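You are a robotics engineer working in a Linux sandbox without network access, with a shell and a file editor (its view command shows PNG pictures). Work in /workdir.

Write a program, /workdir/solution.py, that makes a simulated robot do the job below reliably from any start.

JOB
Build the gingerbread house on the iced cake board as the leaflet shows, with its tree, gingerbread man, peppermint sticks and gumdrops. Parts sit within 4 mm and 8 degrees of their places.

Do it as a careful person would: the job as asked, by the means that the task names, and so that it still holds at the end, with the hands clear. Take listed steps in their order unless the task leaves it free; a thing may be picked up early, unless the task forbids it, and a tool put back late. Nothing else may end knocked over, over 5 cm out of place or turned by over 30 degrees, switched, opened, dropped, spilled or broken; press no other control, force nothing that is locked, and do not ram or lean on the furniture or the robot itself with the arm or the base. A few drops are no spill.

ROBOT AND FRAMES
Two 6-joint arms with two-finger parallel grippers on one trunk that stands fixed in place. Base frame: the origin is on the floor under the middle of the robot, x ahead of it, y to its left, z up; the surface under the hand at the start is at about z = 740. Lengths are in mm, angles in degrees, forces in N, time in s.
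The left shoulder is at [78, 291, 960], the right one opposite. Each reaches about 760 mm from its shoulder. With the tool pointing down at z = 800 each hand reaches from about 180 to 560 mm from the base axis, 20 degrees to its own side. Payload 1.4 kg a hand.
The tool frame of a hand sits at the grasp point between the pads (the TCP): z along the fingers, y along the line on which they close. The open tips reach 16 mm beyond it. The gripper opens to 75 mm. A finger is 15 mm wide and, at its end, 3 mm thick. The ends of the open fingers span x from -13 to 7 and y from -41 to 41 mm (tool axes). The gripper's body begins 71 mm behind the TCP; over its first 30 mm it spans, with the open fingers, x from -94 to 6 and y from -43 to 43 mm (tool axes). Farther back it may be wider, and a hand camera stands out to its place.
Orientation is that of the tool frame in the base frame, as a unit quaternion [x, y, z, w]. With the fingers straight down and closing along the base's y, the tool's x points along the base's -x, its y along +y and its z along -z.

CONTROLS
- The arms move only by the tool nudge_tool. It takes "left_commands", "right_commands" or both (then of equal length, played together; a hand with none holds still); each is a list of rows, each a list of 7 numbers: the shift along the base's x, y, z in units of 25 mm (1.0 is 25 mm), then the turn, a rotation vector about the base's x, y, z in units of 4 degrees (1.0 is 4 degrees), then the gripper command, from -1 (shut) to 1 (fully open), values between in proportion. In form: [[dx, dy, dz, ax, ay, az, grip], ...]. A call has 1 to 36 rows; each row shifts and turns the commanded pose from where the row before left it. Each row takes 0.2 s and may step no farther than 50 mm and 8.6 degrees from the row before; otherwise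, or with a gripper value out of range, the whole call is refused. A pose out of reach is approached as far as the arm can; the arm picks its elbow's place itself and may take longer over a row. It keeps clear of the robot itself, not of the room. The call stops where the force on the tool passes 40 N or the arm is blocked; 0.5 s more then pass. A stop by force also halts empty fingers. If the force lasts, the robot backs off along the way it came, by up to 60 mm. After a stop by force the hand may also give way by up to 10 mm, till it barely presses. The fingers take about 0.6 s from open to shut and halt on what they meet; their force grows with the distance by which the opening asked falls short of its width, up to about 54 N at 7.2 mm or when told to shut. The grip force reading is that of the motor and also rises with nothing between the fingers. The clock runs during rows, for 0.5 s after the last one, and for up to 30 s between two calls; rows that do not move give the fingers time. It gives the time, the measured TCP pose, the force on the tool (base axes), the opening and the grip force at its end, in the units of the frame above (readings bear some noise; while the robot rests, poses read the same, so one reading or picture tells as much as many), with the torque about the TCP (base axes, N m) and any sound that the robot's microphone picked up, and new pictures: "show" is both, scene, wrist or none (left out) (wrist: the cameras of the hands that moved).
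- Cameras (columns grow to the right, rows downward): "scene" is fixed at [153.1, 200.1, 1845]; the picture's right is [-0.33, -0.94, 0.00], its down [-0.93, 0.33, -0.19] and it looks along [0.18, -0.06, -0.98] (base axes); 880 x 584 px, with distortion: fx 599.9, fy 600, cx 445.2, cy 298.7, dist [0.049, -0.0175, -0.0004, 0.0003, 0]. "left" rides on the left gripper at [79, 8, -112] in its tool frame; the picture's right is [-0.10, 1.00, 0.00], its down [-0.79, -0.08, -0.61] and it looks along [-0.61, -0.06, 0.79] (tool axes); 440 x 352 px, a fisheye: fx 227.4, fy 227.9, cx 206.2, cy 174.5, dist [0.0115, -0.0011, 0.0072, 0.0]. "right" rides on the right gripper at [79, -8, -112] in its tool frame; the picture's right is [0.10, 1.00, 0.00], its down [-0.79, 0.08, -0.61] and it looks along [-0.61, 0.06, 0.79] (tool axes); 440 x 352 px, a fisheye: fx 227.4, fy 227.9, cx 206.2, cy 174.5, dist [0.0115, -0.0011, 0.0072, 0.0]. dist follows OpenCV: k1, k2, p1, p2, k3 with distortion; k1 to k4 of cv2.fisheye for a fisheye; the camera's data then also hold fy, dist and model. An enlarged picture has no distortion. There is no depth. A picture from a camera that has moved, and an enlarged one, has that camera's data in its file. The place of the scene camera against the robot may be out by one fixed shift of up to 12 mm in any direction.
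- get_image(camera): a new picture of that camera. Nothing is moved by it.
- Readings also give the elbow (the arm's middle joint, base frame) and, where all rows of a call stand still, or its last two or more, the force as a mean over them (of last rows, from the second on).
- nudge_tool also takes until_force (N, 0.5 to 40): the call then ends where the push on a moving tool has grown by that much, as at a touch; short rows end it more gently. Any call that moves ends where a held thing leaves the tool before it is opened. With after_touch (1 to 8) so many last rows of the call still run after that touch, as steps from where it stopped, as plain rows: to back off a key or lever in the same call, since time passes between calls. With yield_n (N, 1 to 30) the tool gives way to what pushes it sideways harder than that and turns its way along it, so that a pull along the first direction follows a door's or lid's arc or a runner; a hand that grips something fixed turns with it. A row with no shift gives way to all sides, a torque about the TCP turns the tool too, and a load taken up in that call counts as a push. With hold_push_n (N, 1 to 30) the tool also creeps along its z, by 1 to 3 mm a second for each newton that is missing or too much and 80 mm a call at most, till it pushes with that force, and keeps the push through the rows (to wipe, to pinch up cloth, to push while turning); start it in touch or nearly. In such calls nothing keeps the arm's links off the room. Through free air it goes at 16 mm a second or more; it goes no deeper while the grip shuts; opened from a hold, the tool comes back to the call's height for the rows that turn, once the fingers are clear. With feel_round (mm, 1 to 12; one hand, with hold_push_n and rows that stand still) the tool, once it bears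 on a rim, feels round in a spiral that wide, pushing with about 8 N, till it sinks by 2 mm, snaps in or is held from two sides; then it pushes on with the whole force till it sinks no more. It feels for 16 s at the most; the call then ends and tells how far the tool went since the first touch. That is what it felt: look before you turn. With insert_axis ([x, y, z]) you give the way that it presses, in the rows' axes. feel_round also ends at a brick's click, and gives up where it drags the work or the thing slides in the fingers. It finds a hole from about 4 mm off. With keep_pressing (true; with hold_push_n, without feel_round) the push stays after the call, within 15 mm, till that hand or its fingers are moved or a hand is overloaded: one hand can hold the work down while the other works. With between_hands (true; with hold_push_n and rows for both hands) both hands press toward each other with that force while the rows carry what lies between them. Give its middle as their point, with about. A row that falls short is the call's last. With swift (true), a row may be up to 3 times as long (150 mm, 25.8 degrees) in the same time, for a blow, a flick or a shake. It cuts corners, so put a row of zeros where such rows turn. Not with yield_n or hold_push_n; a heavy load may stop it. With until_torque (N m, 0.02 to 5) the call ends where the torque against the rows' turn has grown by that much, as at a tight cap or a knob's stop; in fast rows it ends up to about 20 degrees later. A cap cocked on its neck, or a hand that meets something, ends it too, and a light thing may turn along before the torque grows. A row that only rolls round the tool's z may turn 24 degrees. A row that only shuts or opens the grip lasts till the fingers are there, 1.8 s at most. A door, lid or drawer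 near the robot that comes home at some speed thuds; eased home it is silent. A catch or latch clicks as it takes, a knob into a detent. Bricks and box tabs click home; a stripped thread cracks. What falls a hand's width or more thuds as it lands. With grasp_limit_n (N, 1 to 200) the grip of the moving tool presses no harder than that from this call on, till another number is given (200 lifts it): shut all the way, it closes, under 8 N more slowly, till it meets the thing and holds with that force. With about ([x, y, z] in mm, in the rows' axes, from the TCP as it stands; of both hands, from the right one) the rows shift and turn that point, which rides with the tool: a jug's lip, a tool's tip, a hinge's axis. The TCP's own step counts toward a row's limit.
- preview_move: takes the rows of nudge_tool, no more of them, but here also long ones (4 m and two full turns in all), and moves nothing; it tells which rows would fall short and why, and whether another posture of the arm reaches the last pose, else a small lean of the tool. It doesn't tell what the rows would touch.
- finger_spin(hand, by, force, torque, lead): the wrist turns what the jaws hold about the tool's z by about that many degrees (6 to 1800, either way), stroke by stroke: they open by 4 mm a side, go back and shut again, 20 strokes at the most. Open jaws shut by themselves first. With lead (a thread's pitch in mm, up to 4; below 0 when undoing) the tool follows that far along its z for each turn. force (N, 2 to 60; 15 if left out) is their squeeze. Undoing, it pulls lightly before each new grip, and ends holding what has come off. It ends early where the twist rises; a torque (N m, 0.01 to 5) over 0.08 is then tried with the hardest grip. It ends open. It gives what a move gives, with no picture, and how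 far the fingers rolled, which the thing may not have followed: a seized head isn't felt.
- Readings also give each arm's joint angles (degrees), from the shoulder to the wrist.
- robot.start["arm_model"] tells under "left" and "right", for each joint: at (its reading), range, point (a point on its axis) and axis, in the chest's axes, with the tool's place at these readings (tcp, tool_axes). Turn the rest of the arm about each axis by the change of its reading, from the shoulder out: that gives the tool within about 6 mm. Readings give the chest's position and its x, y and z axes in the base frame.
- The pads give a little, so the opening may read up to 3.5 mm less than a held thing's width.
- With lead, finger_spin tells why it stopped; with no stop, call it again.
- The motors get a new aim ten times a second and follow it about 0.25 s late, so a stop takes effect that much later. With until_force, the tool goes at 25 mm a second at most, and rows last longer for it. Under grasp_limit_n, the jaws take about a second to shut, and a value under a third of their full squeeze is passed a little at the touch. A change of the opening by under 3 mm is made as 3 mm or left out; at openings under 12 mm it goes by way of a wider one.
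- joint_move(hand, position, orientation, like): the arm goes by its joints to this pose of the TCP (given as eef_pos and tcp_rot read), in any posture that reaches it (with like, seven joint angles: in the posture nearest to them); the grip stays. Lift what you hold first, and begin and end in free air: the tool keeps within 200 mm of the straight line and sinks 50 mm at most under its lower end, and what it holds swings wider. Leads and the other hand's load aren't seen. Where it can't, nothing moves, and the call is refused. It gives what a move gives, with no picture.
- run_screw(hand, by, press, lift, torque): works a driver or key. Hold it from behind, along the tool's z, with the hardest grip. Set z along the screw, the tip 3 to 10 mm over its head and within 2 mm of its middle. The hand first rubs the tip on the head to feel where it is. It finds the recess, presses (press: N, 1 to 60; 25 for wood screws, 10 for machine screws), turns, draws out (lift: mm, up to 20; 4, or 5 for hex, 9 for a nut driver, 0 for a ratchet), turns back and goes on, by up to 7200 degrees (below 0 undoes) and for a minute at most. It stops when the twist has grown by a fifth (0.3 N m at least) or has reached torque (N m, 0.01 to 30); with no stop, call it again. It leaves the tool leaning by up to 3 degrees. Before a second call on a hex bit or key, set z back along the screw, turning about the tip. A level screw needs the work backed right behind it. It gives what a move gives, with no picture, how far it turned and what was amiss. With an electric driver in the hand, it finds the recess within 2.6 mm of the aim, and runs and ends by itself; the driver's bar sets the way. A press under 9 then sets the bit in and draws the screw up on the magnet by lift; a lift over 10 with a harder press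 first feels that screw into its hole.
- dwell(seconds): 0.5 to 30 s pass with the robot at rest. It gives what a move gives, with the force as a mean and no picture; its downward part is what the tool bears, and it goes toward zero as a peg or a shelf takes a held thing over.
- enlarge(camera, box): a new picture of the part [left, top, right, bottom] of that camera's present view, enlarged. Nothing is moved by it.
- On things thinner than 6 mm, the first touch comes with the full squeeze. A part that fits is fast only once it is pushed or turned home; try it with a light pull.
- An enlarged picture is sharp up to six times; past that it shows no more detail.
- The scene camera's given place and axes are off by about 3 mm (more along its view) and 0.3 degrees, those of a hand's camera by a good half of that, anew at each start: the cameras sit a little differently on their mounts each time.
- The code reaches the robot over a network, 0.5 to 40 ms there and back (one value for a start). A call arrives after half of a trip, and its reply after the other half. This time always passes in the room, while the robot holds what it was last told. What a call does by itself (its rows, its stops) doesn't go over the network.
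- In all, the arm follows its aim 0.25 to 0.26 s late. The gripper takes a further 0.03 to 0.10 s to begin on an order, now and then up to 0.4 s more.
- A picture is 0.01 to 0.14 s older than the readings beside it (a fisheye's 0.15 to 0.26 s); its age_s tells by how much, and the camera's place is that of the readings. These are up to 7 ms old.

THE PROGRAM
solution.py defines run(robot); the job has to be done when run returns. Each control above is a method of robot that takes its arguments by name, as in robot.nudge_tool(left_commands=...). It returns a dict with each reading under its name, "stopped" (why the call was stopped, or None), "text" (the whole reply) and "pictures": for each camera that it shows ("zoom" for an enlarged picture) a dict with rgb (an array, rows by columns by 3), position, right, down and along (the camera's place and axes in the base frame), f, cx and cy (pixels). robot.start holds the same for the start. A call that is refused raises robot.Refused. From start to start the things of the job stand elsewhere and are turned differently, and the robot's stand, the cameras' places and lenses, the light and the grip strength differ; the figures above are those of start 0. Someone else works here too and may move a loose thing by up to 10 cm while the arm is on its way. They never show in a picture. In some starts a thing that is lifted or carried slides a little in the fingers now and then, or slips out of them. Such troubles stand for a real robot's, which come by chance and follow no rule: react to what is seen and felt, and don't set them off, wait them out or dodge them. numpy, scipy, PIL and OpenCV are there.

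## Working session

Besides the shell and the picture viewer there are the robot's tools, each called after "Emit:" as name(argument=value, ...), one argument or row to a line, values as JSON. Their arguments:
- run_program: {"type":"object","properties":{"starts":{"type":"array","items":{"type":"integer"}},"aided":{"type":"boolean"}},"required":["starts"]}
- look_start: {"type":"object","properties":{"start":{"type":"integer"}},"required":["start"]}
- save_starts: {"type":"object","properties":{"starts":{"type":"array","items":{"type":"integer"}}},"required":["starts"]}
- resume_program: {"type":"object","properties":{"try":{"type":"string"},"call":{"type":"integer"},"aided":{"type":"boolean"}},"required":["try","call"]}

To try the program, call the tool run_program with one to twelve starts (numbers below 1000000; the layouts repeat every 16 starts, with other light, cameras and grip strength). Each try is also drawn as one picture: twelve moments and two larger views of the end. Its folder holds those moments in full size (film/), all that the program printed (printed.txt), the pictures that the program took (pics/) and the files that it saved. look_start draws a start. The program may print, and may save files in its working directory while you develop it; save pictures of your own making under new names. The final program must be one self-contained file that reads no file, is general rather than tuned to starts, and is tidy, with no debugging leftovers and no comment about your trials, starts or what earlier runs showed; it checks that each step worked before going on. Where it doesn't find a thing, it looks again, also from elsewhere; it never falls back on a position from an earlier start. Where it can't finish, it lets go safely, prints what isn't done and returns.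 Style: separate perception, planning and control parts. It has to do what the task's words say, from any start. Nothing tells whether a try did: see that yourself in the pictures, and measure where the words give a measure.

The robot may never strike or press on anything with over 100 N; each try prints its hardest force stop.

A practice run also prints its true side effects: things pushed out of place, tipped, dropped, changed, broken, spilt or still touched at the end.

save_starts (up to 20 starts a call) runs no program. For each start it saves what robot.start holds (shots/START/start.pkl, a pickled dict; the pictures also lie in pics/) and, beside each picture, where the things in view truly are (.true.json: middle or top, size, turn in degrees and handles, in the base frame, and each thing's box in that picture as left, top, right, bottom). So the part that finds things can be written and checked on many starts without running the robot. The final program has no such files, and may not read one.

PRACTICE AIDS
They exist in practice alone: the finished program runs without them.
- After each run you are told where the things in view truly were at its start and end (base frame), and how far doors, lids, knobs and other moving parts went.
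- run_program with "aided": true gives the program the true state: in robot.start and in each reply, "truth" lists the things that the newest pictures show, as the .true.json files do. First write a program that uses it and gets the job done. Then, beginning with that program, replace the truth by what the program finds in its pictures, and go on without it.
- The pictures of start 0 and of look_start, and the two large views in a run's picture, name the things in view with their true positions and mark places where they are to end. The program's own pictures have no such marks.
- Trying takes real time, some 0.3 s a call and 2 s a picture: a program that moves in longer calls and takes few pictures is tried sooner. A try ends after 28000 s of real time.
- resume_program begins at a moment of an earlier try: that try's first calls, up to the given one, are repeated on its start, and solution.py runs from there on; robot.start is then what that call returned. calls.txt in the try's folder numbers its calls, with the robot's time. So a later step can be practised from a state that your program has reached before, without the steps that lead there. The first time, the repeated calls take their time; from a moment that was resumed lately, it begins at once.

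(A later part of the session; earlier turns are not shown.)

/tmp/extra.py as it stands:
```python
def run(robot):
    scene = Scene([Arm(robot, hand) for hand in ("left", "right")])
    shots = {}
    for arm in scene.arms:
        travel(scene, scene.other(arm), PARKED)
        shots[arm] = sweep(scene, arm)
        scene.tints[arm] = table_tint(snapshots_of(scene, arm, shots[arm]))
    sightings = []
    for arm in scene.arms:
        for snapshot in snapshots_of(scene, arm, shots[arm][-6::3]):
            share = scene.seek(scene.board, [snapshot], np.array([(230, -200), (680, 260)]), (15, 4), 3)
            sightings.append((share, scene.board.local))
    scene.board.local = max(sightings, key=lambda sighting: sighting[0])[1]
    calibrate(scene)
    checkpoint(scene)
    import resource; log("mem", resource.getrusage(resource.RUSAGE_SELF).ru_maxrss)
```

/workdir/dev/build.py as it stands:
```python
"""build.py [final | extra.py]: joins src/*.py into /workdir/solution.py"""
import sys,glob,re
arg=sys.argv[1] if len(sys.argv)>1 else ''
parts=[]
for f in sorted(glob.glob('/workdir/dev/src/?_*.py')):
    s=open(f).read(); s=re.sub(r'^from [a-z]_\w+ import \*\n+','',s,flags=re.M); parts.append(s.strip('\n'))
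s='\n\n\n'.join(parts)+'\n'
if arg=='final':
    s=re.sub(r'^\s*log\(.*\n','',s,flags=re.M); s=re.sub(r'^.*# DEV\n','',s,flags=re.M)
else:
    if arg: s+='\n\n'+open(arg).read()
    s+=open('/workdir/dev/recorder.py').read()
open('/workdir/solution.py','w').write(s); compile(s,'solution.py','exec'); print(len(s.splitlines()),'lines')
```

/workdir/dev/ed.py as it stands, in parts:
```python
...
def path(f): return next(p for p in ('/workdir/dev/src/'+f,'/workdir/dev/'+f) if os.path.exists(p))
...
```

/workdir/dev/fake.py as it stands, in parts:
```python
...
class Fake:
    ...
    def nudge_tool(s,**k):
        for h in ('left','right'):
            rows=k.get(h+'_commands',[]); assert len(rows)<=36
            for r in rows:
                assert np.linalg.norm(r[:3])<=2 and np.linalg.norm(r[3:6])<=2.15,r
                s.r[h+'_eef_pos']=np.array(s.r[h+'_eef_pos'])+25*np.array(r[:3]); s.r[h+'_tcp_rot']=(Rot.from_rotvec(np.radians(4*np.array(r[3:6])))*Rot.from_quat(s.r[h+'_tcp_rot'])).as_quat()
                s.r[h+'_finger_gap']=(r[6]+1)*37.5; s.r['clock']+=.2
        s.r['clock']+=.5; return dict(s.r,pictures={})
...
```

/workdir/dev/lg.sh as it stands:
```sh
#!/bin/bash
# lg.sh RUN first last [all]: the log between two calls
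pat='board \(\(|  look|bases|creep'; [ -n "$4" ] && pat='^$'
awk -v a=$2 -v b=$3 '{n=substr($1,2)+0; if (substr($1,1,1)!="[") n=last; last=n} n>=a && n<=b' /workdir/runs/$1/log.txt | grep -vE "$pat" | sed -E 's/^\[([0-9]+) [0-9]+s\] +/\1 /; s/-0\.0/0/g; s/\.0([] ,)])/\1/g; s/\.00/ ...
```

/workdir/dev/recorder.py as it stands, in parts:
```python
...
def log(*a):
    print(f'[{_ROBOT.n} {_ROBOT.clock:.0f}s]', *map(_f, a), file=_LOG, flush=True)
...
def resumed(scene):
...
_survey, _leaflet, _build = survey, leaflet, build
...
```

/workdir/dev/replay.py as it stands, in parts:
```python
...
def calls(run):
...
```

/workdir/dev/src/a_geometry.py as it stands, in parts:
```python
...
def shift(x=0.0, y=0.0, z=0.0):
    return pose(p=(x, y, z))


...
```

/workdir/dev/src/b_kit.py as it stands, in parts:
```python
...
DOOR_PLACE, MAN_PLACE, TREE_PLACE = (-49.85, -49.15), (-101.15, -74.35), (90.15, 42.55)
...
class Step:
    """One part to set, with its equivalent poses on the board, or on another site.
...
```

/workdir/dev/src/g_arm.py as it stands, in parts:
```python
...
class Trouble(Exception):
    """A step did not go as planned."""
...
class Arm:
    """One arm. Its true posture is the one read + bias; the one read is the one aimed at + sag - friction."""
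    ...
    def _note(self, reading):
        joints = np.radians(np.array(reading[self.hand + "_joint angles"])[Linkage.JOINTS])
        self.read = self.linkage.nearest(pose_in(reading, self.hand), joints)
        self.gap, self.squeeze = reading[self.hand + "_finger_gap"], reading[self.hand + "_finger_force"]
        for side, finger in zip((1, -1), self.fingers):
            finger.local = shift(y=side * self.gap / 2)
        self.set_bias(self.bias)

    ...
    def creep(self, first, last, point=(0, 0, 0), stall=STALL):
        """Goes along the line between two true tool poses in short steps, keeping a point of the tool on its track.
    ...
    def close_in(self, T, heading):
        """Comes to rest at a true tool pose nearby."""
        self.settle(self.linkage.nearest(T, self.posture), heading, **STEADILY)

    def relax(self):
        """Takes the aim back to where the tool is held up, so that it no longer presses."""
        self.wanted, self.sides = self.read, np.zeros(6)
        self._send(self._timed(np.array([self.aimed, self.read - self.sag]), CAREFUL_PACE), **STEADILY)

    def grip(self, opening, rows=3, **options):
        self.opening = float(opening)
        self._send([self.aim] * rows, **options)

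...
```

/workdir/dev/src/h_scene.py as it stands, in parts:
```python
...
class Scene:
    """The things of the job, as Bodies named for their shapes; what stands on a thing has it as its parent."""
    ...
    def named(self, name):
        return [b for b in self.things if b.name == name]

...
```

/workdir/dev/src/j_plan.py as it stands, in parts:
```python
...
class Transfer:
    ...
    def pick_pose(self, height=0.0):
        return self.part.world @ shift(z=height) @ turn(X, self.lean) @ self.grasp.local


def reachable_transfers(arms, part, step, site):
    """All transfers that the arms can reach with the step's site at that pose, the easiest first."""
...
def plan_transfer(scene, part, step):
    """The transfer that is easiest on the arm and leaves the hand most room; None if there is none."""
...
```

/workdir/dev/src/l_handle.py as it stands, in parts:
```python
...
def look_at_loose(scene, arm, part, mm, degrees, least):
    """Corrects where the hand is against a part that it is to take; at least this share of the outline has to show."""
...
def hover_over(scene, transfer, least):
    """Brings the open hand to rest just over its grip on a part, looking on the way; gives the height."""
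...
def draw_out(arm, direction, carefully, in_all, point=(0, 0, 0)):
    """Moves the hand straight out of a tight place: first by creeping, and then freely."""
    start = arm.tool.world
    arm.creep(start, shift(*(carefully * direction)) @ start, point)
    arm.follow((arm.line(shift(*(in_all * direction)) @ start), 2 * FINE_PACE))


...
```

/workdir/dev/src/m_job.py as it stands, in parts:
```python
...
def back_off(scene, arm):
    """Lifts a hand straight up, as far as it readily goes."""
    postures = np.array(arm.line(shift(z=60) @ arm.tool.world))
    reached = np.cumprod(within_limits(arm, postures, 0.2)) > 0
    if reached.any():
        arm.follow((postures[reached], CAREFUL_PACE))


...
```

```bash
cd /workdir/dev; cat > /tmp/exp.py <<'E'
def run(robot):
    scene = Scene([Arm(robot, hand) for hand in ("left", "right")]); resumed(scene)
    steps = {s.name: s for g in _leaflet() for s in g}
    arm = scene.arms[0]
    def g(ask, rows=1, moving=False, **k):
        t = robot.clock; arm.opening = ask
        R = [[0, 0, 0.004 * moving * (-1) ** (i + robot.n), 0, 0, 0, 2 * ask / 75 - 1] for i in range(rows)]
        r = robot.nudge_tool(**{arm.hand + "_commands": R}, **k); arm._note(r)
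        return f"{r['clock'] - t:.1f}s:{arm.gap:.1f}/{arm.squeeze:.0f}" + ("!" if r["stopped"] else "") + ("CRASH" if "crash" in r["text"] else "")
    tree = scene.named("upper tree half")[0]
    t = [t for t in reachable_transfers([arm], tree, Step("upper tree half", shift(*TREE_PLACE)), scene.board.world) if t.grasp.width > 30 and t.lean == 0][0]
    h = hover_over(scene, t, 0.4); arm.creep(t.pick_pose(h), t.pick_pose())
    for limit in (1, 3, 7, 10):
        for pre in (40, 41, 42, 50):
            out = []
            for rows in (1, 2, 3, 4, 5) if pre < 50 else (2, 3, 4, 5, 6, 7):
                g(pre + 4); g(pre - 3.2); a = g(pre)
                out.append(g(0, rows, True, grasp_limit_n=limit))
            log("TEST", limit, a, *out, g(0, 2))
E
./py build.py /tmp/exp.py
```

```text
2526 lines
```

Emit:
resume_program(
  try="029_start33",
  call=185,
  aided=true,
)

```text
start 33: the program ran to its end; ended at 761 s after 362 calls; force stops 0; side effects: ginger tree1 is still touched; picture: runs/040_start33/film.png
truly, at the start (base frame, mm): iced cake board middle [377.0, 40.0, 752.0], turned -180.0 degrees; gingerbread wall middle [242.0, 285.0, 779.0], turned -100.0 degrees; doorway gable middle [345.0, 267.0, 801.0], turned -100.0 degrees; tree half middle [346.0, 465.0, 789.0], turned -98.0 degrees; gingerbread roof middle [294.0, -177.0, 752.0], turned -2.0 degrees; gingerbread wall middle [294.0, 276.0, 779.0], turned -100.0 degrees; window gable middle [396.0, 258.0, 801.0], turned -100.0 degrees; tree half middle [398.0, 458.0, 789.0], turned -98.0 degrees; gingerbread roof middle [415.0, -214.0, 752.0], turned -8.0 degrees; gingerbread door cookie middle [243.0, 479.0, 773.0], turned -98.0 degrees; gingerbread man middle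 [295.0, 472.0, 778.0], turned -98.0 degrees; gingerbread chimney middle [509.0, -389.0, 763.0], turned -37.0 degrees; peppermint stick middle [516.0, -195.0, 775.0], turned -92.0 degrees; peppermint stick middle [515.0, -235.0, 775.0], turned -92.0 degrees; red gumdrop middle [506.0, -110.0, 750.0], turned 9.0 degrees; green gumdrop middle [360.0, -387.0, 750.0], turned -98.0 degrees
truly, at the end (base frame, mm): iced cake board middle [377.0, 40.0, 752.0], turned -180.0 degrees; gingerbread wall middle [362.0, 19.0, 781.0], turned 90.0 degrees; doorway gable middle [345.0, 267.0, 801.0], turned -100.0 degrees; tree half middle [347.0, 465.0, 789.0], turned -98.0 degrees; gingerbread roof middle [294.0, -177.0, 752.0], turned -2.0 degrees; gingerbread wall middle [448.0, 19.0, 781.0], turned 90.0 degrees; window gable middle [396.0, 258.0, 801.0], turned -100.0 degrees; tree half middle [399.0, 459.0, 789.0], turned -98.0 degrees; gingerbread roof middle [415.0, -214.0, 752.0], turned -8.0 degrees; gingerbread door cookie middle [244.0, 479.0, 773.0], turned -98.0 degrees; gingerbread man middle [295.0, 472.0, 778.0], turned -98.0 degrees; gingerbread chimney middle [509.0, -389.0, 763.0], turned -37.0 degrees; peppermint stick middle [516.0, -195.0, 775.0], turned -92.0 degrees; peppermint stick middle [515.0, -235.0, 775.0], turned -92.0 degrees; red gumdrop middle [506.0, -110.0, 750.0], turned 9.0 degrees; green gumdrop middle [360.0, -387.0, 750.0], turned -98.0 degrees
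```

```bash
cd /workdir/runs; grep -v -E "creep|look" $(ls -d 04* | tail -1)/log.txt | cut -c1-220 | tail -30; grep -E "TREE|DOOR|CRASH" 039_start55/log.txt | cut -c1-220
```

```text
[185 0s] resumed /workdir/runs/029_start33/state_185.npy 0.39
[191 353s]   hover 10.00 [0.5 0.2 0.5] [0.2 -0.1 0.1]
[216 378s] TEST 1 1.2s:40.0/0 0.9s:34.2/4 1.1s:34.2/4 1.5s:34.0/5 1.8s:34.0/6 1.9s:34.0/5 0.9s:34.0/6
[237 400s] TEST 1 1.2s:41.4/0 1.1s:34.6/3 1.4s:34.2/4 1.5s:34.8/3 1.7s:34.4/4 1.9s:34.8/2 1.0s:34.8/3
[258 423s] TEST 1 0.7s:41.8/0 1.1s:35.2/2 1.3s:35.4/2 1.6s:35.6/1 1.7s:34.8/2 2.6s:33.8/7 0.9s:33.8/6
[283 454s] TEST 1 0.7s:50.4/0 2.0s:35.2/2 2.1s:34.8/3 2.3s:34.4/4 2.5s:34.8/2 2.7s:34.4/4 2.9s:34.8/2 0.9s:34.8/2
[304 478s] TEST 3 0.9s:40.2/0 1.2s:33.8/6 1.3s:33.8/6 1.5s:33.8/7 1.6s:34.0/6 2.1s:34.2/5 0.9s:34.2/5
[325 500s] TEST 3 0.7s:41.4/0 1.1s:34.6/3 1.2s:35.0/2 1.5s:34.6/3 1.7s:34.4/4 1.9s:34.8/3 0.9s:34.8/3
[346 523s] TEST 3 0.7s:42.0/0 1.1s:35.2/2 1.3s:33.2/10 2.1s:33.6/7 1.7s:35.0/2 2.4s:33.6/8 0.9s:33.6/7
[371 554s] TEST 3 1.2s:50.2/0 1.7s:35.0/3 2.1s:34.6/4 2.3s:35.0/3 2.6s:34.6/3 2.7s:34.2/4 2.9s:34.8/3 1.0s:34.8/3
[392 577s] TEST 7 1.2s:39.6/0 1.1s:33.8/6 1.3s:33.8/6 1.8s:33.4/9 1.7s:33.6/7 1.9s:33.8/7 0.9s:33.8/6
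[413 601s] TEST 7 1.2s:41.4/0 1.7s:33.4/10 1.4s:33.4/8 1.5s:33.8/7 2.2s:33.4/9 1.9s:33.6/8 1.0s:33.6/9
[434 624s] TEST 7 0.7s:41.8/0 1.3s:33.8/7 1.7s:33.8/6 1.7s:33.8/6 1.7s:33.8/6 2.3s:33.6/7 0.9s:33.6/7
[459 657s] TEST 7 0.7s:50.4/0 2.6s:33.6/8 2.6s:33.4/9 2.3s:33.8/7 2.5s:33.6/8 2.5s:33.6/8 2.9s:33.8/7 0.9s:33.8/7
[480 680s] TEST 10 0.7s:39.8/0 1.7s:33.4/9 1.8s:33.4/10 1.6s:33.6/8 1.5s:33.8/8 1.7s:33.6/10 0.9s:33.6/10
[501 703s] TEST 10 1.2s:41.6/0 1.2s:34.0/7 1.8s:33.2/11 1.7s:33.8/8 2.0s:33.8/8 2.1s:33.6/8 0.9s:33.6/7
[522 727s] TEST 10 1.1s:42.8/0 1.3s:33.8/8 1.8s:33.6/10 1.7s:33.8/7 1.9s:33.8/8 2.2s:34.0/6 0.9s:34.0/7
[547 761s] TEST 10 1.3s:50.6/0 1.9s:34.0/6 2.1s:33.6/10 2.5s:33.6/8 2.5s:33.6/8 2.9s:33.6/8 3.3s:33.6/8 0.9s:33.6/8
[374 506s] TREE ask 35.50 3.20 35.6/1.2 35.6/1.2 4.50 35.6/1.4 35.6/1.0 6.20 35.7/0.9 35.7/1.0 9 35.8/0.4 35.8/0.1
[377 509s] CRASH 35 35.10 2.40 stopped in row 1 (left hand): the held thing left the tool; the commanded pose is now the measured one
[409 542s] DOOR ask 30 3.20 30.2/0.1 30.2/0.1 3.20 30.2/0.0 30.2/0.0 4.50 30.2/0.0 30.2/0.1 6.20 30.2/0.1 30.2/0.1
[425 557s] DOOR ask 29.70 3.20 30.2/0.1 30.2/0.0 3.20 30.2/0.0 30.2/0.1 4.50 30.2/0.1 30.2/0.1 6.20 30.2/0.0 30.2/0.1
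[432 564s] CRASH 29.40 29.50 0.00 None
    if "crash" in r["text"] or r["stopped"]: log("CRASH", ask, arm.gap, arm.squeeze, r["stopped"]); raise Trouble("crash")
```

```bash
cd /workdir/dev; cat > /tmp/exp.py <<'E'
def run(robot):
    scene = Scene([Arm(robot, hand) for hand in ("left", "right")]); resumed(scene)
    steps = {s.name: s for g in _leaflet() for s in g}
    arm = scene.arms[0]
    def g(ask, rows=1, **k):
        t = robot.clock; arm.opening = ask
        r = robot.nudge_tool(**{arm.hand + "_commands": [[0] * 6 + [2 * ask / 75 - 1]] * rows}, **k); arm._note(r)
        s = f"{r['clock'] - t:.1f}s:{arm.gap:.1f}/{arm.squeeze:.1f}" + ("!" if r["stopped"] else "")
        if "crash" in r["text"]: log("CRASH", ask, s); raise Trouble("crash")
        return s
    tree = scene.named("upper tree half")[0]
    t = [t for t in reachable_transfers([arm], tree, Step("upper tree half", shift(*TREE_PLACE)), scene.board.world) if t.grasp.width > 30 and t.lean == 0][0]
    h = hover_over(scene, t, 0.4); arm.creep(t.pick_pose(h), t.pick_pose())
    for limit in (3, 5):
        for pre in (36.3, 36.7, 37.1, 37.5, 38):
            out = []
            for k in range(3):
                g(pre + 3.5 + 2 * k, grasp_limit_n=200); g(pre); a = arm.gap
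                out += [a, g(0, grasp_limit_n=limit), f"({a - arm.gap + arm.squeeze / 7.5:.1f})"]
            log("TEST", limit, pre, *out)
    g(55, 2); back_off(scene, arm)
    t = plan_transfer(scene, scene.named("door")[0], steps["door"])
    h = hover_over(scene, t, 0.4); arm.creep(t.pick_pose(h), t.pick_pose())
    for limit in (5, 3):
        for pre in (31.8, 32.1, 31.4, 32.4):
            for k in range(3):
                g(pre + 3.5 + 2 * k, grasp_limit_n=200); g(pre); a = arm.gap
                log("DOOR", limit, pre, a, g(0, grasp_limit_n=limit), f"({a - arm.gap + arm.squeeze / 7.5:.1f})", g(0, 2))
E
./py build.py /tmp/exp.py
```

```text
2535 lines
```

Emit:
resume_program(
  try="029_start33",
  call=185,
  aided=true,
)

```text
start 33: the program ran to its end; ended at 460 s after 119 calls; force stops 0; side effects: ginger door broken; picture: runs/041_start33/film.png
truly, at the start (base frame, mm): iced cake board middle [377.0, 40.0, 752.0], turned -180.0 degrees; gingerbread wall middle [242.0, 285.0, 779.0], turned -100.0 degrees; doorway gable middle [345.0, 267.0, 801.0], turned -100.0 degrees; tree half middle [346.0, 465.0, 789.0], turned -98.0 degrees; gingerbread roof middle [294.0, -177.0, 752.0], turned -2.0 degrees; gingerbread wall middle [294.0, 276.0, 779.0], turned -100.0 degrees; window gable middle [396.0, 258.0, 801.0], turned -100.0 degrees; tree half middle [398.0, 458.0, 789.0], turned -98.0 degrees; gingerbread roof middle [415.0, -214.0, 752.0], turned -8.0 degrees; gingerbread door cookie middle [243.0, 479.0, 773.0], turned -98.0 degrees; gingerbread man middle [295.0, 472.0, 778.0], turned -98.0 degrees; gingerbread chimney middle [509.0, -389.0, 763.0], turned -37.0 degrees; peppermint stick middle [516.0,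 -195.0, 775.0], turned -92.0 degrees; peppermint stick middle [515.0, -235.0, 775.0], turned -92.0 degrees; red gumdrop middle [506.0, -110.0, 750.0], turned 9.0 degrees; green gumdrop middle [360.0, -387.0, 750.0], turned -98.0 degrees
truly, at the end (base frame, mm): iced cake board middle [377.0, 40.0, 752.0], turned -180.0 degrees; gingerbread wall middle [362.0, 19.0, 781.0], turned 90.0 degrees; doorway gable middle [345.0, 267.0, 801.0], turned -100.0 degrees; tree half middle [346.0, 465.0, 789.0], turned -98.0 degrees; gingerbread roof middle [294.0, -177.0, 752.0], turned -2.0 degrees; gingerbread wall middle [448.0, 19.0, 781.0], turned 90.0 degrees; window gable middle [396.0, 258.0, 801.0], turned -100.0 degrees; tree half middle [399.0, 458.0, 789.0], turned -98.0 degrees; gingerbread roof middle [415.0, -214.0, 752.0], turned -8.0 degrees; gingerbread door cookie middle [10750.0, 10250.0, -59975.0], turned -98.0 degrees; gingerbread man middle [295.0, 472.0, 778.0], turned -98.0 degrees; gingerbread chimney middle [509.0, -389.0, 763.0], turned -37.0 degrees; peppermint stick middle [516.0, -195.0, 775.0], turned -92.0 degrees; peppermint stick middle [515.0, -235.0, 775.0], turned -92.0 degrees; red gumdrop middle [506.0, -110.0, 750.0], turned 9.0 degrees; green gumdrop middle [360.0, -387.0, 750.0], turned -98.0 degrees
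CRASH <run_path>.Trouble: crash
```

```bash
cd /workdir/runs; grep -E "TEST|DOOR|CRASH " $(ls -d 04* | tail -1)/log.txt | cut -c1-220 | tail -40
```

```text
[204 364s] TEST 3 36.30 36.60 0.9s:33.6/7.4 (4.0) 36.80 0.9s:34.4/3.9 (2.9) 36.40 1.0s:34.2/4.6 (2.8)
[213 373s] TEST 3 36.70 36.20 1.4s:33.2/6.7 (3.9) 36.40 0.9s:34.4/5.5 (2.7) 36.40 1.4s:33.6/7.1 (3.7)
[222 382s] TEST 3 37.10 37.60 0.9s:34.4/4.9 (3.9) 37.40 0.9s:34.2/5.2 (3.9) 37.20 0.9s:34.2/5.4 (3.7)
[231 390s] TEST 3 37.50 37.20 0.8s:34.2/5.6 (3.7) 37.20 0.7s:34.2/5.5 (3.7) 37.20 0.9s:34.8/2.8 (2.8)
[240 398s] TEST 3 38 37.60 0.9s:34.4/4.5 (3.8) 38.40 1.0s:34.8/3.1 (4.0) 38.00 0.9s:34.6/3.7 (3.9)
[249 406s] TEST 5 36.30 36.60 0.9s:34.4/4.8 (2.8) 36.40 0.9s:33.6/7.8 (3.8) 36.80 0.9s:33.8/7.1 (3.9)
[258 414s] TEST 5 36.70 36.80 1.1s:34.0/6.3 (3.6) 37.00 0.9s:34.6/3.7 (2.9) 36.60 0.9s:33.8/7.3 (3.8)
[267 421s] TEST 5 37.10 36.80 0.7s:34.6/4.1 (2.7) 37.60 0.9s:34.4/4.7 (3.8) 37.40 0.9s:34.2/4.8 (3.8)
[276 429s] TEST 5 37.50 37.20 0.9s:34.2/5.1 (3.7) 37.20 0.7s:34.2/5.8 (3.8) 37.20 0.9s:34.2/5.7 (3.8)
[285 438s] TEST 5 38 38.20 1.0s:34.8/3.0 (3.8) 37.80 0.9s:34.4/4.6 (4.0) 38.40 0.9s:34.2/15.2 (6.2)
[301 458s] DOOR 5 31.80 31.40 0.9s:29.6/6.7 (2.7) 0.9s:29.6/6.8
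[304 460s] CRASH 0 1.0s:22.4/0.1!
    log("DOOR", limit, pre, a, g(0, grasp_limit_n=limit), f"({a - arm.gap + arm.squeeze / 7.5:.1f})", g(0, 2))
```

```bash
cd /workdir/dev; cat > /tmp/exp.py <<'E'
def run(robot):
    scene = Scene([Arm(robot, hand) for hand in ("left", "right")]); resumed(scene)
    steps = {s.name: s for g in _leaflet() for s in g}
    def g(ask, rows=1, **k):
        t = robot.clock; arm.opening = ask
        r = robot.nudge_tool(**{arm.hand + "_commands": [[0] * 6 + [2 * ask / 75 - 1]] * rows}, **k); arm._note(r)
        s = f"{r['clock'] - t:.1f}s:{arm.gap:.1f}/{arm.squeeze:.1f}" + ("!" if r["stopped"] else "")
        if "crash" in r["text"]: log("CRASH", out, ask, s); raise Trouble("crash")
        return s
    t = plan_transfer(scene, scene.named("door")[0], steps["door"]); arm = t.arm
    h = hover_over(scene, t, 0.4); arm.creep(t.pick_pose(h), t.pick_pose())
    for limit in (7, 200):
        for ask in (35, 35.3, 35.6):
            out = []
            for k in range(4):
                g(ask + 7 + 2 * k, grasp_limit_n=200); g(ask + 3); out += [arm.gap, g(ask, grasp_limit_n=limit)]
            log("TEST free", limit, ask, *out)
    for limit in (7, 3, 200):
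        for ask in (29.0, 28.7, 29.3):
            out = []
            for k in range(5):
                g(ask + 7 + 2 * k, grasp_limit_n=200); g(ask + 3); out += [arm.gap, g(ask, grasp_limit_n=limit)]
            log("DOOR", limit, ask, *out, g(ask, 8))
E
./py build.py /tmp/exp.py
```

```text
2530 lines
```

Emit:
resume_program(
  try="029_start33",
  call=185,
)

```text
start 33: the program ran to its end; ended at 434 s after 91 calls; force stops 0; side effects: ginger door broken; picture: runs/042_start33/film.png
truly, at the start (base frame, mm): iced cake board middle [377.0, 40.0, 752.0], turned -180.0 degrees; gingerbread wall middle [242.0, 285.0, 779.0], turned -100.0 degrees; doorway gable middle [345.0, 267.0, 801.0], turned -100.0 degrees; tree half middle [346.0, 465.0, 789.0], turned -98.0 degrees; gingerbread roof middle [294.0, -177.0, 752.0], turned -2.0 degrees; gingerbread wall middle [294.0, 276.0, 779.0], turned -100.0 degrees; window gable middle [396.0, 258.0, 801.0], turned -100.0 degrees; tree half middle [398.0, 458.0, 789.0], turned -98.0 degrees; gingerbread roof middle [415.0, -214.0, 752.0], turned -8.0 degrees; gingerbread door cookie middle [243.0, 479.0, 773.0], turned -98.0 degrees; gingerbread man middle [295.0, 472.0, 778.0], turned -98.0 degrees; gingerbread chimney middle [509.0, -389.0, 763.0], turned -37.0 degrees; peppermint stick middle [516.0, -195.0, 775.0], turned -92.0 degrees; peppermint stick middle [515.0, -235.0, 775.0], turned -92.0 degrees; red gumdrop middle [506.0, -110.0, 750.0], turned 9.0 degrees; green gumdrop middle [360.0, -387.0, 750.0], turned -98.0 degrees
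truly, at the end (base frame, mm): iced cake board middle [377.0, 40.0, 752.0], turned -180.0 degrees; gingerbread wall middle [362.0, 19.0, 781.0], turned 90.0 degrees; doorway gable middle [345.0, 267.0, 801.0], turned -100.0 degrees; tree half middle [346.0, 465.0, 789.0], turned -98.0 degrees; gingerbread roof middle [294.0, -177.0, 752.0], turned -2.0 degrees; gingerbread wall middle [448.0, 19.0, 781.0], turned 90.0 degrees; window gable middle [396.0, 258.0, 801.0], turned -100.0 degrees; tree half middle [398.0, 458.0, 789.0], turned -98.0 degrees; gingerbread roof middle [415.0, -214.0, 752.0], turned -8.0 degrees; gingerbread door cookie middle [10750.0, 10250.0, -59975.0], turned -98.0 degrees; gingerbread man middle [295.0, 472.0, 778.0], turned -98.0 degrees; gingerbread chimney middle [509.0, -389.0, 763.0], turned -37.0 degrees; peppermint stick middle [516.0, -195.0, 775.0], turned -92.0 degrees; peppermint stick middle [515.0, -235.0, 775.0], turned -92.0 degrees; red gumdrop middle [506.0, -110.0, 750.0], turned 9.0 degrees; green gumdrop middle [360.0, -387.0, 750.0], turned -98.0 degrees
CRASH <run_path>.Trouble: crash
```

```bash
cd /workdir/runs; grep -E "TEST|DOOR|CRASH " $(ls -d 04* | tail -1)/log.txt | grep -v "log(" | cut -c1-220 | tail -40
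```

```text
[207 369s] TEST free 7 35 37.60 1.2s:33.6/0.2 37.60 0.8s:33.6/0.0 37.60 0.7s:33.6/0.0 37.60 1.2s:33.6/0.1
[219 380s] TEST free 7 35.30 38.60 1.2s:34.6/0.1 38.60 0.8s:34.6/0.0 38.60 1.2s:34.6/0.1 38.60 1.2s:34.6/0.1
[231 392s] TEST free 7 35.60 38.60 1.2s:34.6/0.0 38.60 1.2s:34.6/0.0 38.60 1.2s:34.6/0.0 38.60 1.2s:34.6/0.1
[243 404s] TEST free 200 35 37.60 1.2s:34.6/0.1 37.60 1.2s:34.6/0.0 37.60 0.7s:34.6/0.1 37.60 1.2s:34.6/0.0
[255 415s] TEST free 200 35.30 38.60 1.3s:35.6/0.0 38.60 0.7s:35.6/0.1 38.60 1.2s:35.6/0.0 38.60 1.2s:35.6/0.1
[267 426s] TEST free 200 35.60 38.60 1.3s:35.6/0.1 38.60 0.7s:35.6/0.1 38.60 0.7s:35.6/0.1 38.60 0.7s:35.6/0.0
[276 434s] CRASH (31.60,0.8s:29.2/10.0,32.20,1.2s:29.6/7.0) 29.00 1.0s:29.2/0.1!
```

```bash
cd /workdir/dev; cat > /tmp/g.py <<'E'
import sys
sys.path.insert(0,'/workdir/dev')
from replay import calls
d,C=calls(sys.argv[1]); t=0; out=[]
for n,name,args,r in C:
    if name=='nudge_tool':
        h='left' if 'left_commands' in args else 'right'
        if int(sys.argv[2])<=n<=int(sys.argv[3]): out.append(f"{n}:{(args[h+'_commands'][-1][6]+1)*37.5:.1f}{'L%g'%args['grasp_limit_n'] if 'grasp_limit_n' in args else ''} {r['clock']-t:.1f}s {r[h+'_finger_gap']}/{r[h+'_finger_force']}{'!' if r['stopped'] else ''}")
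        t=r['clock']
print('; '.join(out))
E
cp /tmp/g.py grips.py; ./py grips.py 039_start55 422 432; ./py grips.py 039_start55 370 379; ./py grips.py 042_start33 268 277; grep -h -E "TEST|gripped|ask" ../runs/032_start41/log.txt | cut -c1-200 | head -20; grep -h -E "TEST" ../runs/030_start41/log.txt | cut -c1-160 | tail -8
```

```text
422:39.9L200 0.9s 40.2/0.0; 423:35.9 0.9s 36.3/0.0; 424:29.7 1.0s 30.2/0.0; 425:29.7 0.7s 30.2/0.1; 426:36.6L200 0.7s 36.3/0.1; 427:32.6 1.2s 32.2/0.0; 428:29.4 1.3s 29.8/3.2; 429:29.4 0.7s 29.8/2.9; 430:36.6L200 0.7s 36.8/0.0; 431:32.6 1.0s 32.8/0.1; 432:29.4 1.3s 29.5/0.0
370:35.5 0.7s 35.7/1.0; 371:48.5L200 0.9s 48.7/0.0; 372:44.5 0.9s 44.7/0.1; 373:35.5 5.5s 35.8/0.4; 374:35.5 0.8s 35.8/0.1; 375:42.2L200 0.9s 41.9/0.1; 376:38.2 0.7s 37.8/0.1; 377:35.0 1.3s 35.1/2.4!; 378:49.2 1.3s 49.1/0.1; 379:49.2 0.7s 49.1/0.1
268:36.0L200 0.7s 35.6/0.1; 269:32.0 1.2s 31.6/0.0; 270:29.0L7 0.8s 29.2/10.0; 271:38.0L200 0.9s 38.2/0.1; 272:32.0 0.9s 32.2/0.1; 273:29.0L7 1.2s 29.6/7.0; 274:40.0L200 0.7s 39.6/0.1; 275:32.0 0.7s 32.4/0.0; 276:29.0L7 1.0s 29.2/0.1!
[431 568s] TEST 0.50 4 34.10 (29.30,2.40,1.00,None) (29.30,2.20,0.90,None)
[434 571s] TEST 0.50 8 38.40 (29.50,1.20,1.00,None) (29.50,1.40,0.90,None)
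[437 579s] TEST 0.50 20 49.70 (30.00,1.20,5.60,None) (30.00,1.20,0.90,None)
[440 582s] TEST 1.00 4 33.80 (29.30,2.40,0.80,None) (29.30,2.50,0.90,None)
[443 585s] TEST 1.00 8 38.40 (28.30,9.30,1.10,None) (28.30,8.70,0.90,None)
[446 588s] TEST 1.00 20 50.40 (28.30,8.70,1.10,None) (28.30,9.10,1.00,None)
[449 591s] TEST 1.50 4 34.30 (29.00,3.80,0.90,None) (29.00,3.60,1.00,None)
[452 594s] TEST 1.50 8 38.20 (28.80,4.80,0.90,None) (28.80,5.10,1.00,None)
[455 597s] TEST 1.50 20 49.90 (28.30,9.30,1.00,stopped in row 1 (right hand): the held thing left the tool; the commanded pose is now the measured one) (28.30,9.10,1.00,None)
[458 600s] TEST 2.00 4 34.30 (27.80,0.00,1.00,stopped in row 1 (right hand): the held thing left the tool; the commanded pose is now the measured one) (27.80,0.20,0.90,None)
[461 603s] TEST 2.00 8 37.90 (27.80,0.10,0.90,None) (27.80,0.20,1.00,None)
[464 606s] TEST 2.00 20 49.90 (27.80,0.00,0.90,None) (27.80,0.10,1.00,None)
[467 609s] TEST 0.50 4 33.80 (30.00,0.00,1.40,None) (30.00,0.00,0.90,None)
[470 613s] TEST 0.50 8 37.90 (30.00,0.10,1.40,None) (30.00,0.00,0.90,None)
[473 616s] TEST 0.50 20 49.90 (30.00,0.00,1.30,None) (30.00,0.00,0.90,None)
[476 620s] TEST 1.00 4 33.80 (28.80,0.10,1.30,None) (28.80,0.10,1.00,None)
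[479 623s] TEST 1.00 8 37.90 (28.80,0.20,1.60,None) (28.80,0.10,0.90,None)
[482 626s] TEST 1.00 20 49.90 (28.80,0.00,1.40,None) (28.80,0.20,0.90,None)
[485 630s] TEST 1.50 4 33.80 (28.80,0.00,1.20,None) (28.80,0.10,0.90,None)
[488 633s] TEST 1.50 8 37.90 (28.80,0.00,1.10,None) (28.80,0.00,0.90,None)
[431 574s] TEST 0 1 (19.40,5.20) (19.40,5.80) 96.66
[435 580s] TEST 0 2 (19.90,3.20) (19.90,3.00) 98.10
[439 585s] TEST 0 3 (19.70,4.30) (19.70,4.50) 97.60
[443 590s] TEST 0 5 (19.70,3.60) (19.70,3.00) 97.61
[447 595s] TEST 0 7 (19.70,5.10) (19.70,4.50) 96.64
[451 600s] TEST 19.50 16 (19.70,3.90) (19.70,3.90) 97.20
```

```bash
cd /workdir/dev; cat > /tmp/door2.py <<'E'
import sys,re,glob
sys.path.insert(0,'/workdir/dev')
from replay import calls
import numpy as np
for run in sys.argv[1:]:
    d,C=calls(run); N=[c for c in C if c[1]=='nudge_tool']
    L=open(d+'/log.txt').read().split('\n')
    i=[k for k,l in enumerate(L) if 'PLAN door ' in l][0]
    a=int(re.match(r'\[(\d+)',[l for l in L[i:] if ' hover ' in l][0]).group(1))
    ks=[k for k,c in enumerate(N) if 'crash' in c[3]['text']] or [k for k,c in enumerate(N) if c[0]>a and c[3]['left_finger_force']>2.9]
    k=ks[0]; out=[]
    for p,(n,name,args,r) in zip(N[k-3:],N[k-2:k+3]):
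        out.append(f"{r['clock']-p[3]['clock']:.1f}s z{r['left_eef_pos'][2]:.1f} {r['left_finger_gap']}/{r['left_finger_force']} fz{r['left_wrist_force'][2]:.0f}{'!' if r['stopped'] else ''}{'*' if 'crash' in r['text'] else ''}")
    print(run[-2:],L[i][12:75],'|','; '.join(out))
print([x for x in C[0][3]['truth'] if 'door c' in x['name'] or 'man' in x['name']] if isinstance(C[0][3]['truth'],list) else [x for x in C[0][3]['truth']['things'] if 'door c' in x['name'] or 'man' in x['name']])
E
./py /tmp/door2.py 038_start{49,51,54,55,59,63,52,53,58,60}; ls ../runs/038_start55/pics | sed -n '100,116p' | tr '\n' ' '; ./lg.sh 038_start55 187 210 | head
```

```text
49 LAN door left 4.00 0 20.00 [0.0 0.5 -0.9 -0.0 -3.5 40.1]  | 0.8s z809.4 28.7/0.1 fz2; 0.7s z806.2 29.0/0.8 fz2; 1.2s z803.0 29.4/0.1 fz2*; 0.7s z800.4 29.4/0.0 fz1; 0.7s z797.2 29.4/0.1 fz0
51 LAN door left 3.00 0 20.00 [0.0 0.1 -1.0 -0.0 -0.6 41.0]  | 0.8s z803.8 29.1/0.0 fz0; 0.7s z801.6 29.1/0.1 fz1; 1.4s z797.4 28.8/0.0 fz1*; 0.8s z795.4 28.8/0.1 fz1; 0.7s z792.4 28.8/0.2 fz0
54 LAN door left 2.80 0 20.00 [0.0 0.1 -1.0 -0.0 -0.6 41.0]  | 0.8s z803.6 28.8/0.1 fz2; 0.7s z800.3 29.0/0.5 fz2; 1.5s z796.6 29.0/1.3 fz1*; 0.7s z794.3 29.1/0.0 fz0; 0.8s z791.3 29.1/0.1 fz1
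55 LAN door left 2.80 0 20.00 [0.0 0.1 -1.0 -0.0 -0.6 41.0]  | 0.8s z807.0 29.3/0.0 fz1; 0.7s z804.1 29.3/0.0 fz1; 1.2s z799.9 27.4/4.8 fz1*; 0.7s z797.9 28.4/0.1 fz0; 0.8s z794.6 28.4/0.1 fz2
59 LAN door left 4.00 0 20.00 [0.0 0.5 -0.9 -0.0 -3.5 40.1]  | 0.8s z795.6 28.8/0.0 fz1; 0.7s z793.6 29.2/2.4 fz4; 1.2s z789.8 28.6/0.0 fz0*; 0.7s z787.2 28.6/0.0 fz1; 0.8s z783.4 28.6/0.1 fz1
63 LAN door left 2.80 0 20.00 [0.0 0.0 -1.0 -0.0 -0.0 41.0]  | 0.7s z803.3 28.8/0.0 fz1; 0.7s z800.2 28.8/0.2 fz1; 1.3s z796.1 28.4/0.0 fz1*; 0.8s z794.1 28.4/0.1 fz1; 0.7s z791.0 28.4/0.0 fz0
52 LAN door left 2.80 0 20.00 [0.0 0.0 -1.0 -0.0 -0.0 41.0]  | 0.8s z804.4 29.1/0.1 fz2; 0.7s z801.2 29.1/0.0 fz0; 1.3s z797.7 29.4/8.9 fz2; 0.7s z795.9 29.4/10.1 fz7; 0.8s z794.0 29.8/10.4 fz10
53 LAN door left 2.70 0 20.00 [0.0 0.0 -1.0 -0.0 -0.0 41.0]  | 0.8s z806.3 28.9/0.1 fz1; 0.7s z803.1 28.9/0.1 fz1; 0.7s z800.8 29.4/3.8 fz3; 0.7s z798.1 29.8/4.8 fz3; 0.7s z796.0 29.9/5.8 fz6
58 LAN door left 4.00 0 20.00 [0.0 0.5 -0.9 -0.0 -3.5 40.1]  | 0.8s z803.3 28.9/0.0 fz2; 0.7s z801.3 28.9/0.0 fz2; 1.2s z798.1 29.6/5.5 fz3; 0.7s z796.4 29.6/6.6 fz5; 0.7s z793.8 29.6/7.8 fz7
60 LAN door left 2.80 0 20.00 [0.0 0.0 -1.0 -0.0 -0.0 41.0]  | 0.7s z803.9 28.6/0.0 fz0; 0.8s z801.2 28.6/0.2 fz2; 0.7s z799.0 29.1/3.0 fz2; 0.7s z796.3 29.6/5.3 fz3; 0.8s z793.7 29.9/6.4 fz6
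[{'name': 'gingerbread door cookie', 'centre': [379.0, 394.0, 773.0], 'size': [30.0, 6.0, 50.0], 'yaw': -78.0, 'tilt': 0, 'foot_top_z': [748.0, 798.0]}, {'name': 'gingerbread man', 'centre': [430.0, 405.0, 778.0], 'size': [45.0, 6.0, 60.0], 'yaw': -78.0, 'tilt': 0, 'foot_top_z': [748.0, 808.0]}]
1000_zoom.png 1001_zoom.json 1001_zoom.png 1006_zoom.json 1006_zoom.png 1007_zoom.json 1007_zoom.png 1010_zoom.json 1010_zoom.png 1011_zoom.json 1011_zoom.png 101_zoom.json 101_zoom.png 1024_zoom.json 1024_zoom.png 1025_zoom.json 1025_zoom.png 187 STATE 187 cpu 79.97
187 PLAN door left 2.80 0 20 [0 0.1 -1 0 -0.6 41] 
195 hover 30 [-0.7 0.2 0.5] [0.3 0.2 0]
207 down [0.6 -0.8 1.3] 28.40 0
207 TROUBLE Lost lost sight of the narrow rack
```

```bash
cd /workdir/dev; diff <(sed -n '/^def hover_over/,/^def pick/p' ../runs/038_start55/solution.py) <(sed -n '/^def hover_over/,/^def pick/p' src/l_handle.py); grep -n -i "wedge" ../runs/038_start55/solution.py; diff <(sed -n '/^class Arm/,/def picture/p' ../runs/038_start55/solution.py) <(sed -n '/^class Arm/,/def picture/p' src/g_arm.py)
```

```text
10,13c10
<     if part.name == "door":
<         arm.grip(WEDGE_GAP - 5, 1, grasp_limit_n=200)
<         arm.grip(WEDGE_GAP, 1)
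<     height = hover_height(scene, arm, transfer.pick_pose(), part.upright, WEDGE_HEIGHT if part.name == "door" else 10)
---
>     height = hover_height(scene, arm, transfer.pick_pose(), part.upright, 10)
40c37
<     arm.creep(transfer.pick_pose(height), transfer.pick_pose(), stall=STALL * (1 + (part.name == "door")))
---
>     arm.creep(transfer.pick_pose(height), transfer.pick_pose())
46,47c43
<     if part.name != "door":
<         shut(arm, part, grasp.width)
---
>     shut(arm, part, grasp.width)
1804:WEDGE_GAP, WEDGE_HEIGHT = 28.8, 30.0
1887:        arm.grip(WEDGE_GAP - 5, 1, grasp_limit_n=200)
1888:        arm.grip(WEDGE_GAP, 1)
1889:    height = hover_height(scene, arm, transfer.pick_pose(), part.upright, WEDGE_HEIGHT if part.name == "door" else 10)
```

```bash
cd /workdir/dev; cat > /tmp/exp.py <<'E'
def run(robot):
    scene = Scene([Arm(robot, hand) for hand in ("left", "right")]); resumed(scene)
    steps = {s.name: s for g in _leaflet() for s in g}
    t = plan_transfer(scene, scene.named("door")[0], steps["door"]); arm = t.arm
    trace, send = [], robot._r.nudge_tool
    class R:
        Refused = robot.Refused
        def __getattr__(s, n): return getattr(robot, n)
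        def nudge_tool(s, **k):
            c = robot.clock; r = robot.nudge_tool(**k)
            if r["left_finger_force"] > 0.3 or r["clock"] - c > 1: trace.append(f"{r['clock'] - c:.1f}s:{r['left_finger_gap']:.1f}/{r['left_finger_force']:.1f}" + "!" * bool(r["stopped"]))
            if "crash" in r["text"]: log("CRASH", *trace); raise KeyError
            return r
    arm.robot = R()
    h = hover_over(scene, t, 0.4)
    for limit, ask in [(1, 29.3)] * 3 + [(1, 29.65), (1, 29.65), (2, 29.3), (2, 29.3), (1, 28.95), (1, 28.95), (2, 28.95), (2, 28.6), (1, 28.6), (1, 28.3)]:
        arm.close_in(t.pick_pose(30), -t.part.upright)
        arm.grip(ask - 5, 1, grasp_limit_n=200); arm.grip(ask, 1); a = arm.gap; arm.grip(ask, 1, grasp_limit_n=limit); b = arm.gap
        look_at_loose(scene, arm, t.part, 2, 1.5, 0.3); trace.clear()
        ok = arm.creep(t.pick_pose(30), t.pick_pose(), stall=9)
        arm.grip(ask, 5)
        log("DOOR", limit, ask, a, b, ok, *trace)
        arm.relax(); arm.grip(42, 2); draw_out(arm, t.part.upright, 6, 34)
E
./py build.py /tmp/exp.py
```

```text
2530 lines
```

Emit:
resume_program(
  try="038_start55",
  call=187,
)

```text
start 55: the program ran to its end; ended at 348 s after 41 calls; force stops 0; side effects: ginger door broken; picture: runs/043_start55/film.png
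truly, at the start (base frame, mm): iced cake board middle [498.0, -6.0, 752.0], turned -86.0 degrees; gingerbread wall middle [378.0, 252.0, 779.0], turned -91.0 degrees; doorway gable middle [482.0, 251.0, 801.0], turned -91.0 degrees; tree half middle [542.0, 425.0, 789.0], turned -90.0 degrees; gingerbread roof middle [397.0, -452.0, 752.0], turned -179.0 degrees; gingerbread wall middle [430.0, 251.0, 779.0], turned -91.0 degrees; window gable middle [534.0, 250.0, 801.0], turned -91.0 degrees; tree half middle [594.0, 425.0, 789.0], turned -90.0 degrees; gingerbread roof middle [451.0, -231.0, 752.0], turned 1.0 degrees; gingerbread door cookie middle [438.0, 424.0, 773.0], turned -90.0 degrees; gingerbread man middle [490.0, 424.0, 778.0], turned -90.0 degrees; gingerbread chimney middle [591.0, -425.0, 763.0], turned -7.0 degrees; peppermint stick middle [544.0, -187.0, 775.0], turned -102.0 degrees; peppermint stick middle [535.0, -226.0, 775.0], turned -102.0 degrees; red gumdrop middle [630.0, -324.0, 750.0], turned -72.0 degrees; green gumdrop middle [606.0, -222.0, 750.0], turned 71.0 degrees
truly, at the end (base frame, mm): iced cake board middle [498.0, -6.0, 752.0], turned -86.0 degrees; gingerbread wall middle [515.0, 66.0, 781.0], turned 4.0 degrees; doorway gable middle [482.0, 251.0, 801.0], turned -91.0 degrees; tree half middle [542.0, 425.0, 789.0], turned -90.0 degrees; gingerbread roof middle [397.0, -452.0, 752.0], turned -179.0 degrees; gingerbread wall middle [521.0, -19.0, 781.0], turned 4.0 degrees; window gable middle [534.0, 250.0, 801.0], turned -91.0 degrees; tree half middle [594.0, 425.0, 789.0], turned -90.0 degrees; gingerbread roof middle [451.0, -231.0, 752.0], turned 1.0 degrees; gingerbread door cookie middle [10850.0, 10200.0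, -59975.0], turned -90.0 degrees; gingerbread man middle [490.0, 425.0, 778.0], turned -90.0 degrees; gingerbread chimney middle [591.0, -425.0, 763.0], turned -7.0 degrees; peppermint stick middle [544.0, -187.0, 775.0], turned -102.0 degrees; peppermint stick middle [535.0, -226.0, 775.0], turned -102.0 degrees; red gumdrop middle [630.0, -324.0, 750.0], turned -72.0 degrees; green gumdrop middle [606.0, -222.0, 750.0], turned 71.0 degrees
CRASH KeyError
```

```bash
cd /workdir/runs; grep -E "TEST|DOOR|CRASH |Trouble|Lost" $(ls -d 04* | tail -1)/log.txt | grep -v "log(" | cut -c1-220 | tail -40
```

```text
[210 331s] DOOR 1 29.30 29.30 29.30 True 0.8s:29.3/0.5 0.7s:29.8/3.0 0.7s:30.0/2.7 0.7s:30.0/3.2 0.8s:30.0/3.8 0.7s:30.0/3.4 1.5s:30.0/2.8
[228 348s] CRASH 0.8s:29.3/1.7 0.7s:29.8/5.1 1.3s:29.4/0.0!
```

```bash
cd /workdir/dev; ./py - <<'E'
s=open('/tmp/exp.py').read()
a=s.index("    for limit, ask in"); 
s=s[:a]+'''    for limit, rest, ask in [(7, 29.3, 30.1)] * 5 + [(7, 29.3, 29.75)] * 3 + [(200, 29.3, 30.1)] * 3 + [(7, 28.4, 29.7)] * 2 + [(4, 29.3, 29.3)] * 3:
        arm.close_in(t.pick_pose(30), -t.part.upright)
        arm.grip(rest - 5, 1, grasp_limit_n=200); arm.grip(rest, 1); a = [arm.gap]; arm.grip(ask, 3, grasp_limit_n=limit); a.append(arm.gap)
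        for first in (33.2, 32.8, 32.4, 33.6):
            if 28.2 < arm.gap < 29.8: break
            arm.grip(38, 1, grasp_limit_n=200); arm.grip(first, 1); arm.grip(ask, 3, grasp_limit_n=limit); a.append(arm.gap)
        look_at_loose(scene, arm, t.part, 2, 1.5, 0.3); trace[:] = [limit, ask, a]
        ok = arm.creep(t.pick_pose(30), t.pick_pose(), stall=9)
        arm.grip(ask, 5)
        log("DOOR", ok, *trace)
        arm.relax(); arm.grip(42, 2); draw_out(arm, t.part.upright, 6, 34)
'''
open('/tmp/exp.py','w').write(s)
E
./py build.py /tmp/exp.py
```

```text
2533 lines
```

Emit:
resume_program(
  try="038_start55",
  call=187,
)

```text
start 55: the program ran to its end; ended at 500 s after 203 calls; force stops 0; side effects: ginger door is still touched; picture: runs/044_start55/film.png
truly, at the start (base frame, mm): iced cake board middle [498.0, -6.0, 752.0], turned -86.0 degrees; gingerbread wall middle [378.0, 252.0, 779.0], turned -91.0 degrees; doorway gable middle [482.0, 251.0, 801.0], turned -91.0 degrees; tree half middle [542.0, 425.0, 789.0], turned -90.0 degrees; gingerbread roof middle [397.0, -452.0, 752.0], turned -179.0 degrees; gingerbread wall middle [430.0, 251.0, 779.0], turned -91.0 degrees; window gable middle [534.0, 250.0, 801.0], turned -91.0 degrees; tree half middle [594.0, 425.0, 789.0], turned -90.0 degrees; gingerbread roof middle [451.0, -231.0, 752.0], turned 1.0 degrees; gingerbread door cookie middle [438.0, 424.0, 773.0], turned -90.0 degrees; gingerbread man middle [490.0, 424.0, 778.0], turned -90.0 degrees; gingerbread chimney middle [591.0, -425.0, 763.0], turned -7.0 degrees; peppermint stick middle [544.0, -187.0, 775.0], turned -102.0 degrees; peppermint stick middle [535.0, -226.0, 775.0], turned -102.0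 degrees; red gumdrop middle [630.0, -324.0, 750.0], turned -72.0 degrees; green gumdrop middle [606.0, -222.0, 750.0], turned 71.0 degrees
truly, at the end (base frame, mm): iced cake board middle [498.0, -6.0, 752.0], turned -86.0 degrees; gingerbread wall middle [515.0, 66.0, 781.0], turned 4.0 degrees; doorway gable middle [482.0, 251.0, 801.0], turned -91.0 degrees; tree half middle [542.0, 425.0, 789.0], turned -90.0 degrees; gingerbread roof middle [397.0, -452.0, 752.0], turned -179.0 degrees; gingerbread wall middle [521.0, -19.0, 781.0], turned 4.0 degrees; window gable middle [534.0, 250.0, 801.0], turned -91.0 degrees; tree half middle [594.0, 425.0, 789.0], turned -90.0 degrees; gingerbread roof middle [451.0, -231.0, 752.0], turned 1.0 degrees; gingerbread door cookie middle [438.0, 428.0, 773.0], turned -90.0 degrees; gingerbread man middle [490.0, 425.0, 778.0], turned -90.0 degrees; gingerbread chimney middle [591.0, -425.0, 763.0], turned -7.0 degrees; peppermint stick middle [544.0, -187.0, 775.0], turned -102.0 degrees; peppermint stick middle [535.0, -226.0, 775.0], turned -102.0 degrees; red gumdrop middle [630.0, -324.0, 750.0], turned -72.0 degrees; green gumdrop middle [606.0, -222.0, 750.0], turned 71.0 degrees
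CRASH <run_path>.Stopped: stopped in row 3 (left hand): the held thing left the tool; the commanded pose is now the measured one
```

```bash
cd /workdir/runs; grep -E "TEST|DOOR|CRASH |Trouble|Lost" $(ls -d 04* | tail -1)/log.txt | grep -v "log(" | sed 's/0\.[78]s://g' | cut -c1-220 | tail -40
```

```text
[209 332s] DOOR True 7 30.10 (29.30,29.30) 29.3/0.5 30.0/3.4 30.0/2.8 30.0/2.3 30.0/3.7 1.5s:30.0/3.2
[230 351s] DOOR True 7 30.10 (28.80,28.80) 29.4/2.6 29.8/4.3 30.0/5.1 29.8/4.9 30.0/5.6 1.5s:29.8/5.0
[254 373s] DOOR True 7 30.10 (29.80,29.80,28.80) 29.3/3.0 29.7/4.9 29.8/5.0 29.8/5.6 30.0/5.2 1.5s:29.8/4.9
[276 394s] DOOR True 7 30.10 (28.80,28.80) 29.4/3.1 29.7/4.1 30.0/5.7 30.0/5.3 30.0/5.2 1.5s:29.8/4.5
[306 422s] DOOR True 7 30.10 (29.80,29.80,29.80,29.80,28.80) 29.3/2.2 29.7/5.0 29.8/4.8 30.0/5.4 30.0/5.6 30.0/6.1 1.6s:29.8/5.0
[333 447s] DOOR True 7 29.75 (29.80,29.80,28.80) 29.4/3.5 29.7/4.5 29.8/5.4 30.0/5.6 30.0/5.8 30.0/6.0 1.5s:29.8/5.0
[366 478s] DOOR True 7 29.75 (29.80,29.80,29.80,29.80,29.80,30.80) 1.5s:30.8/0.1
```

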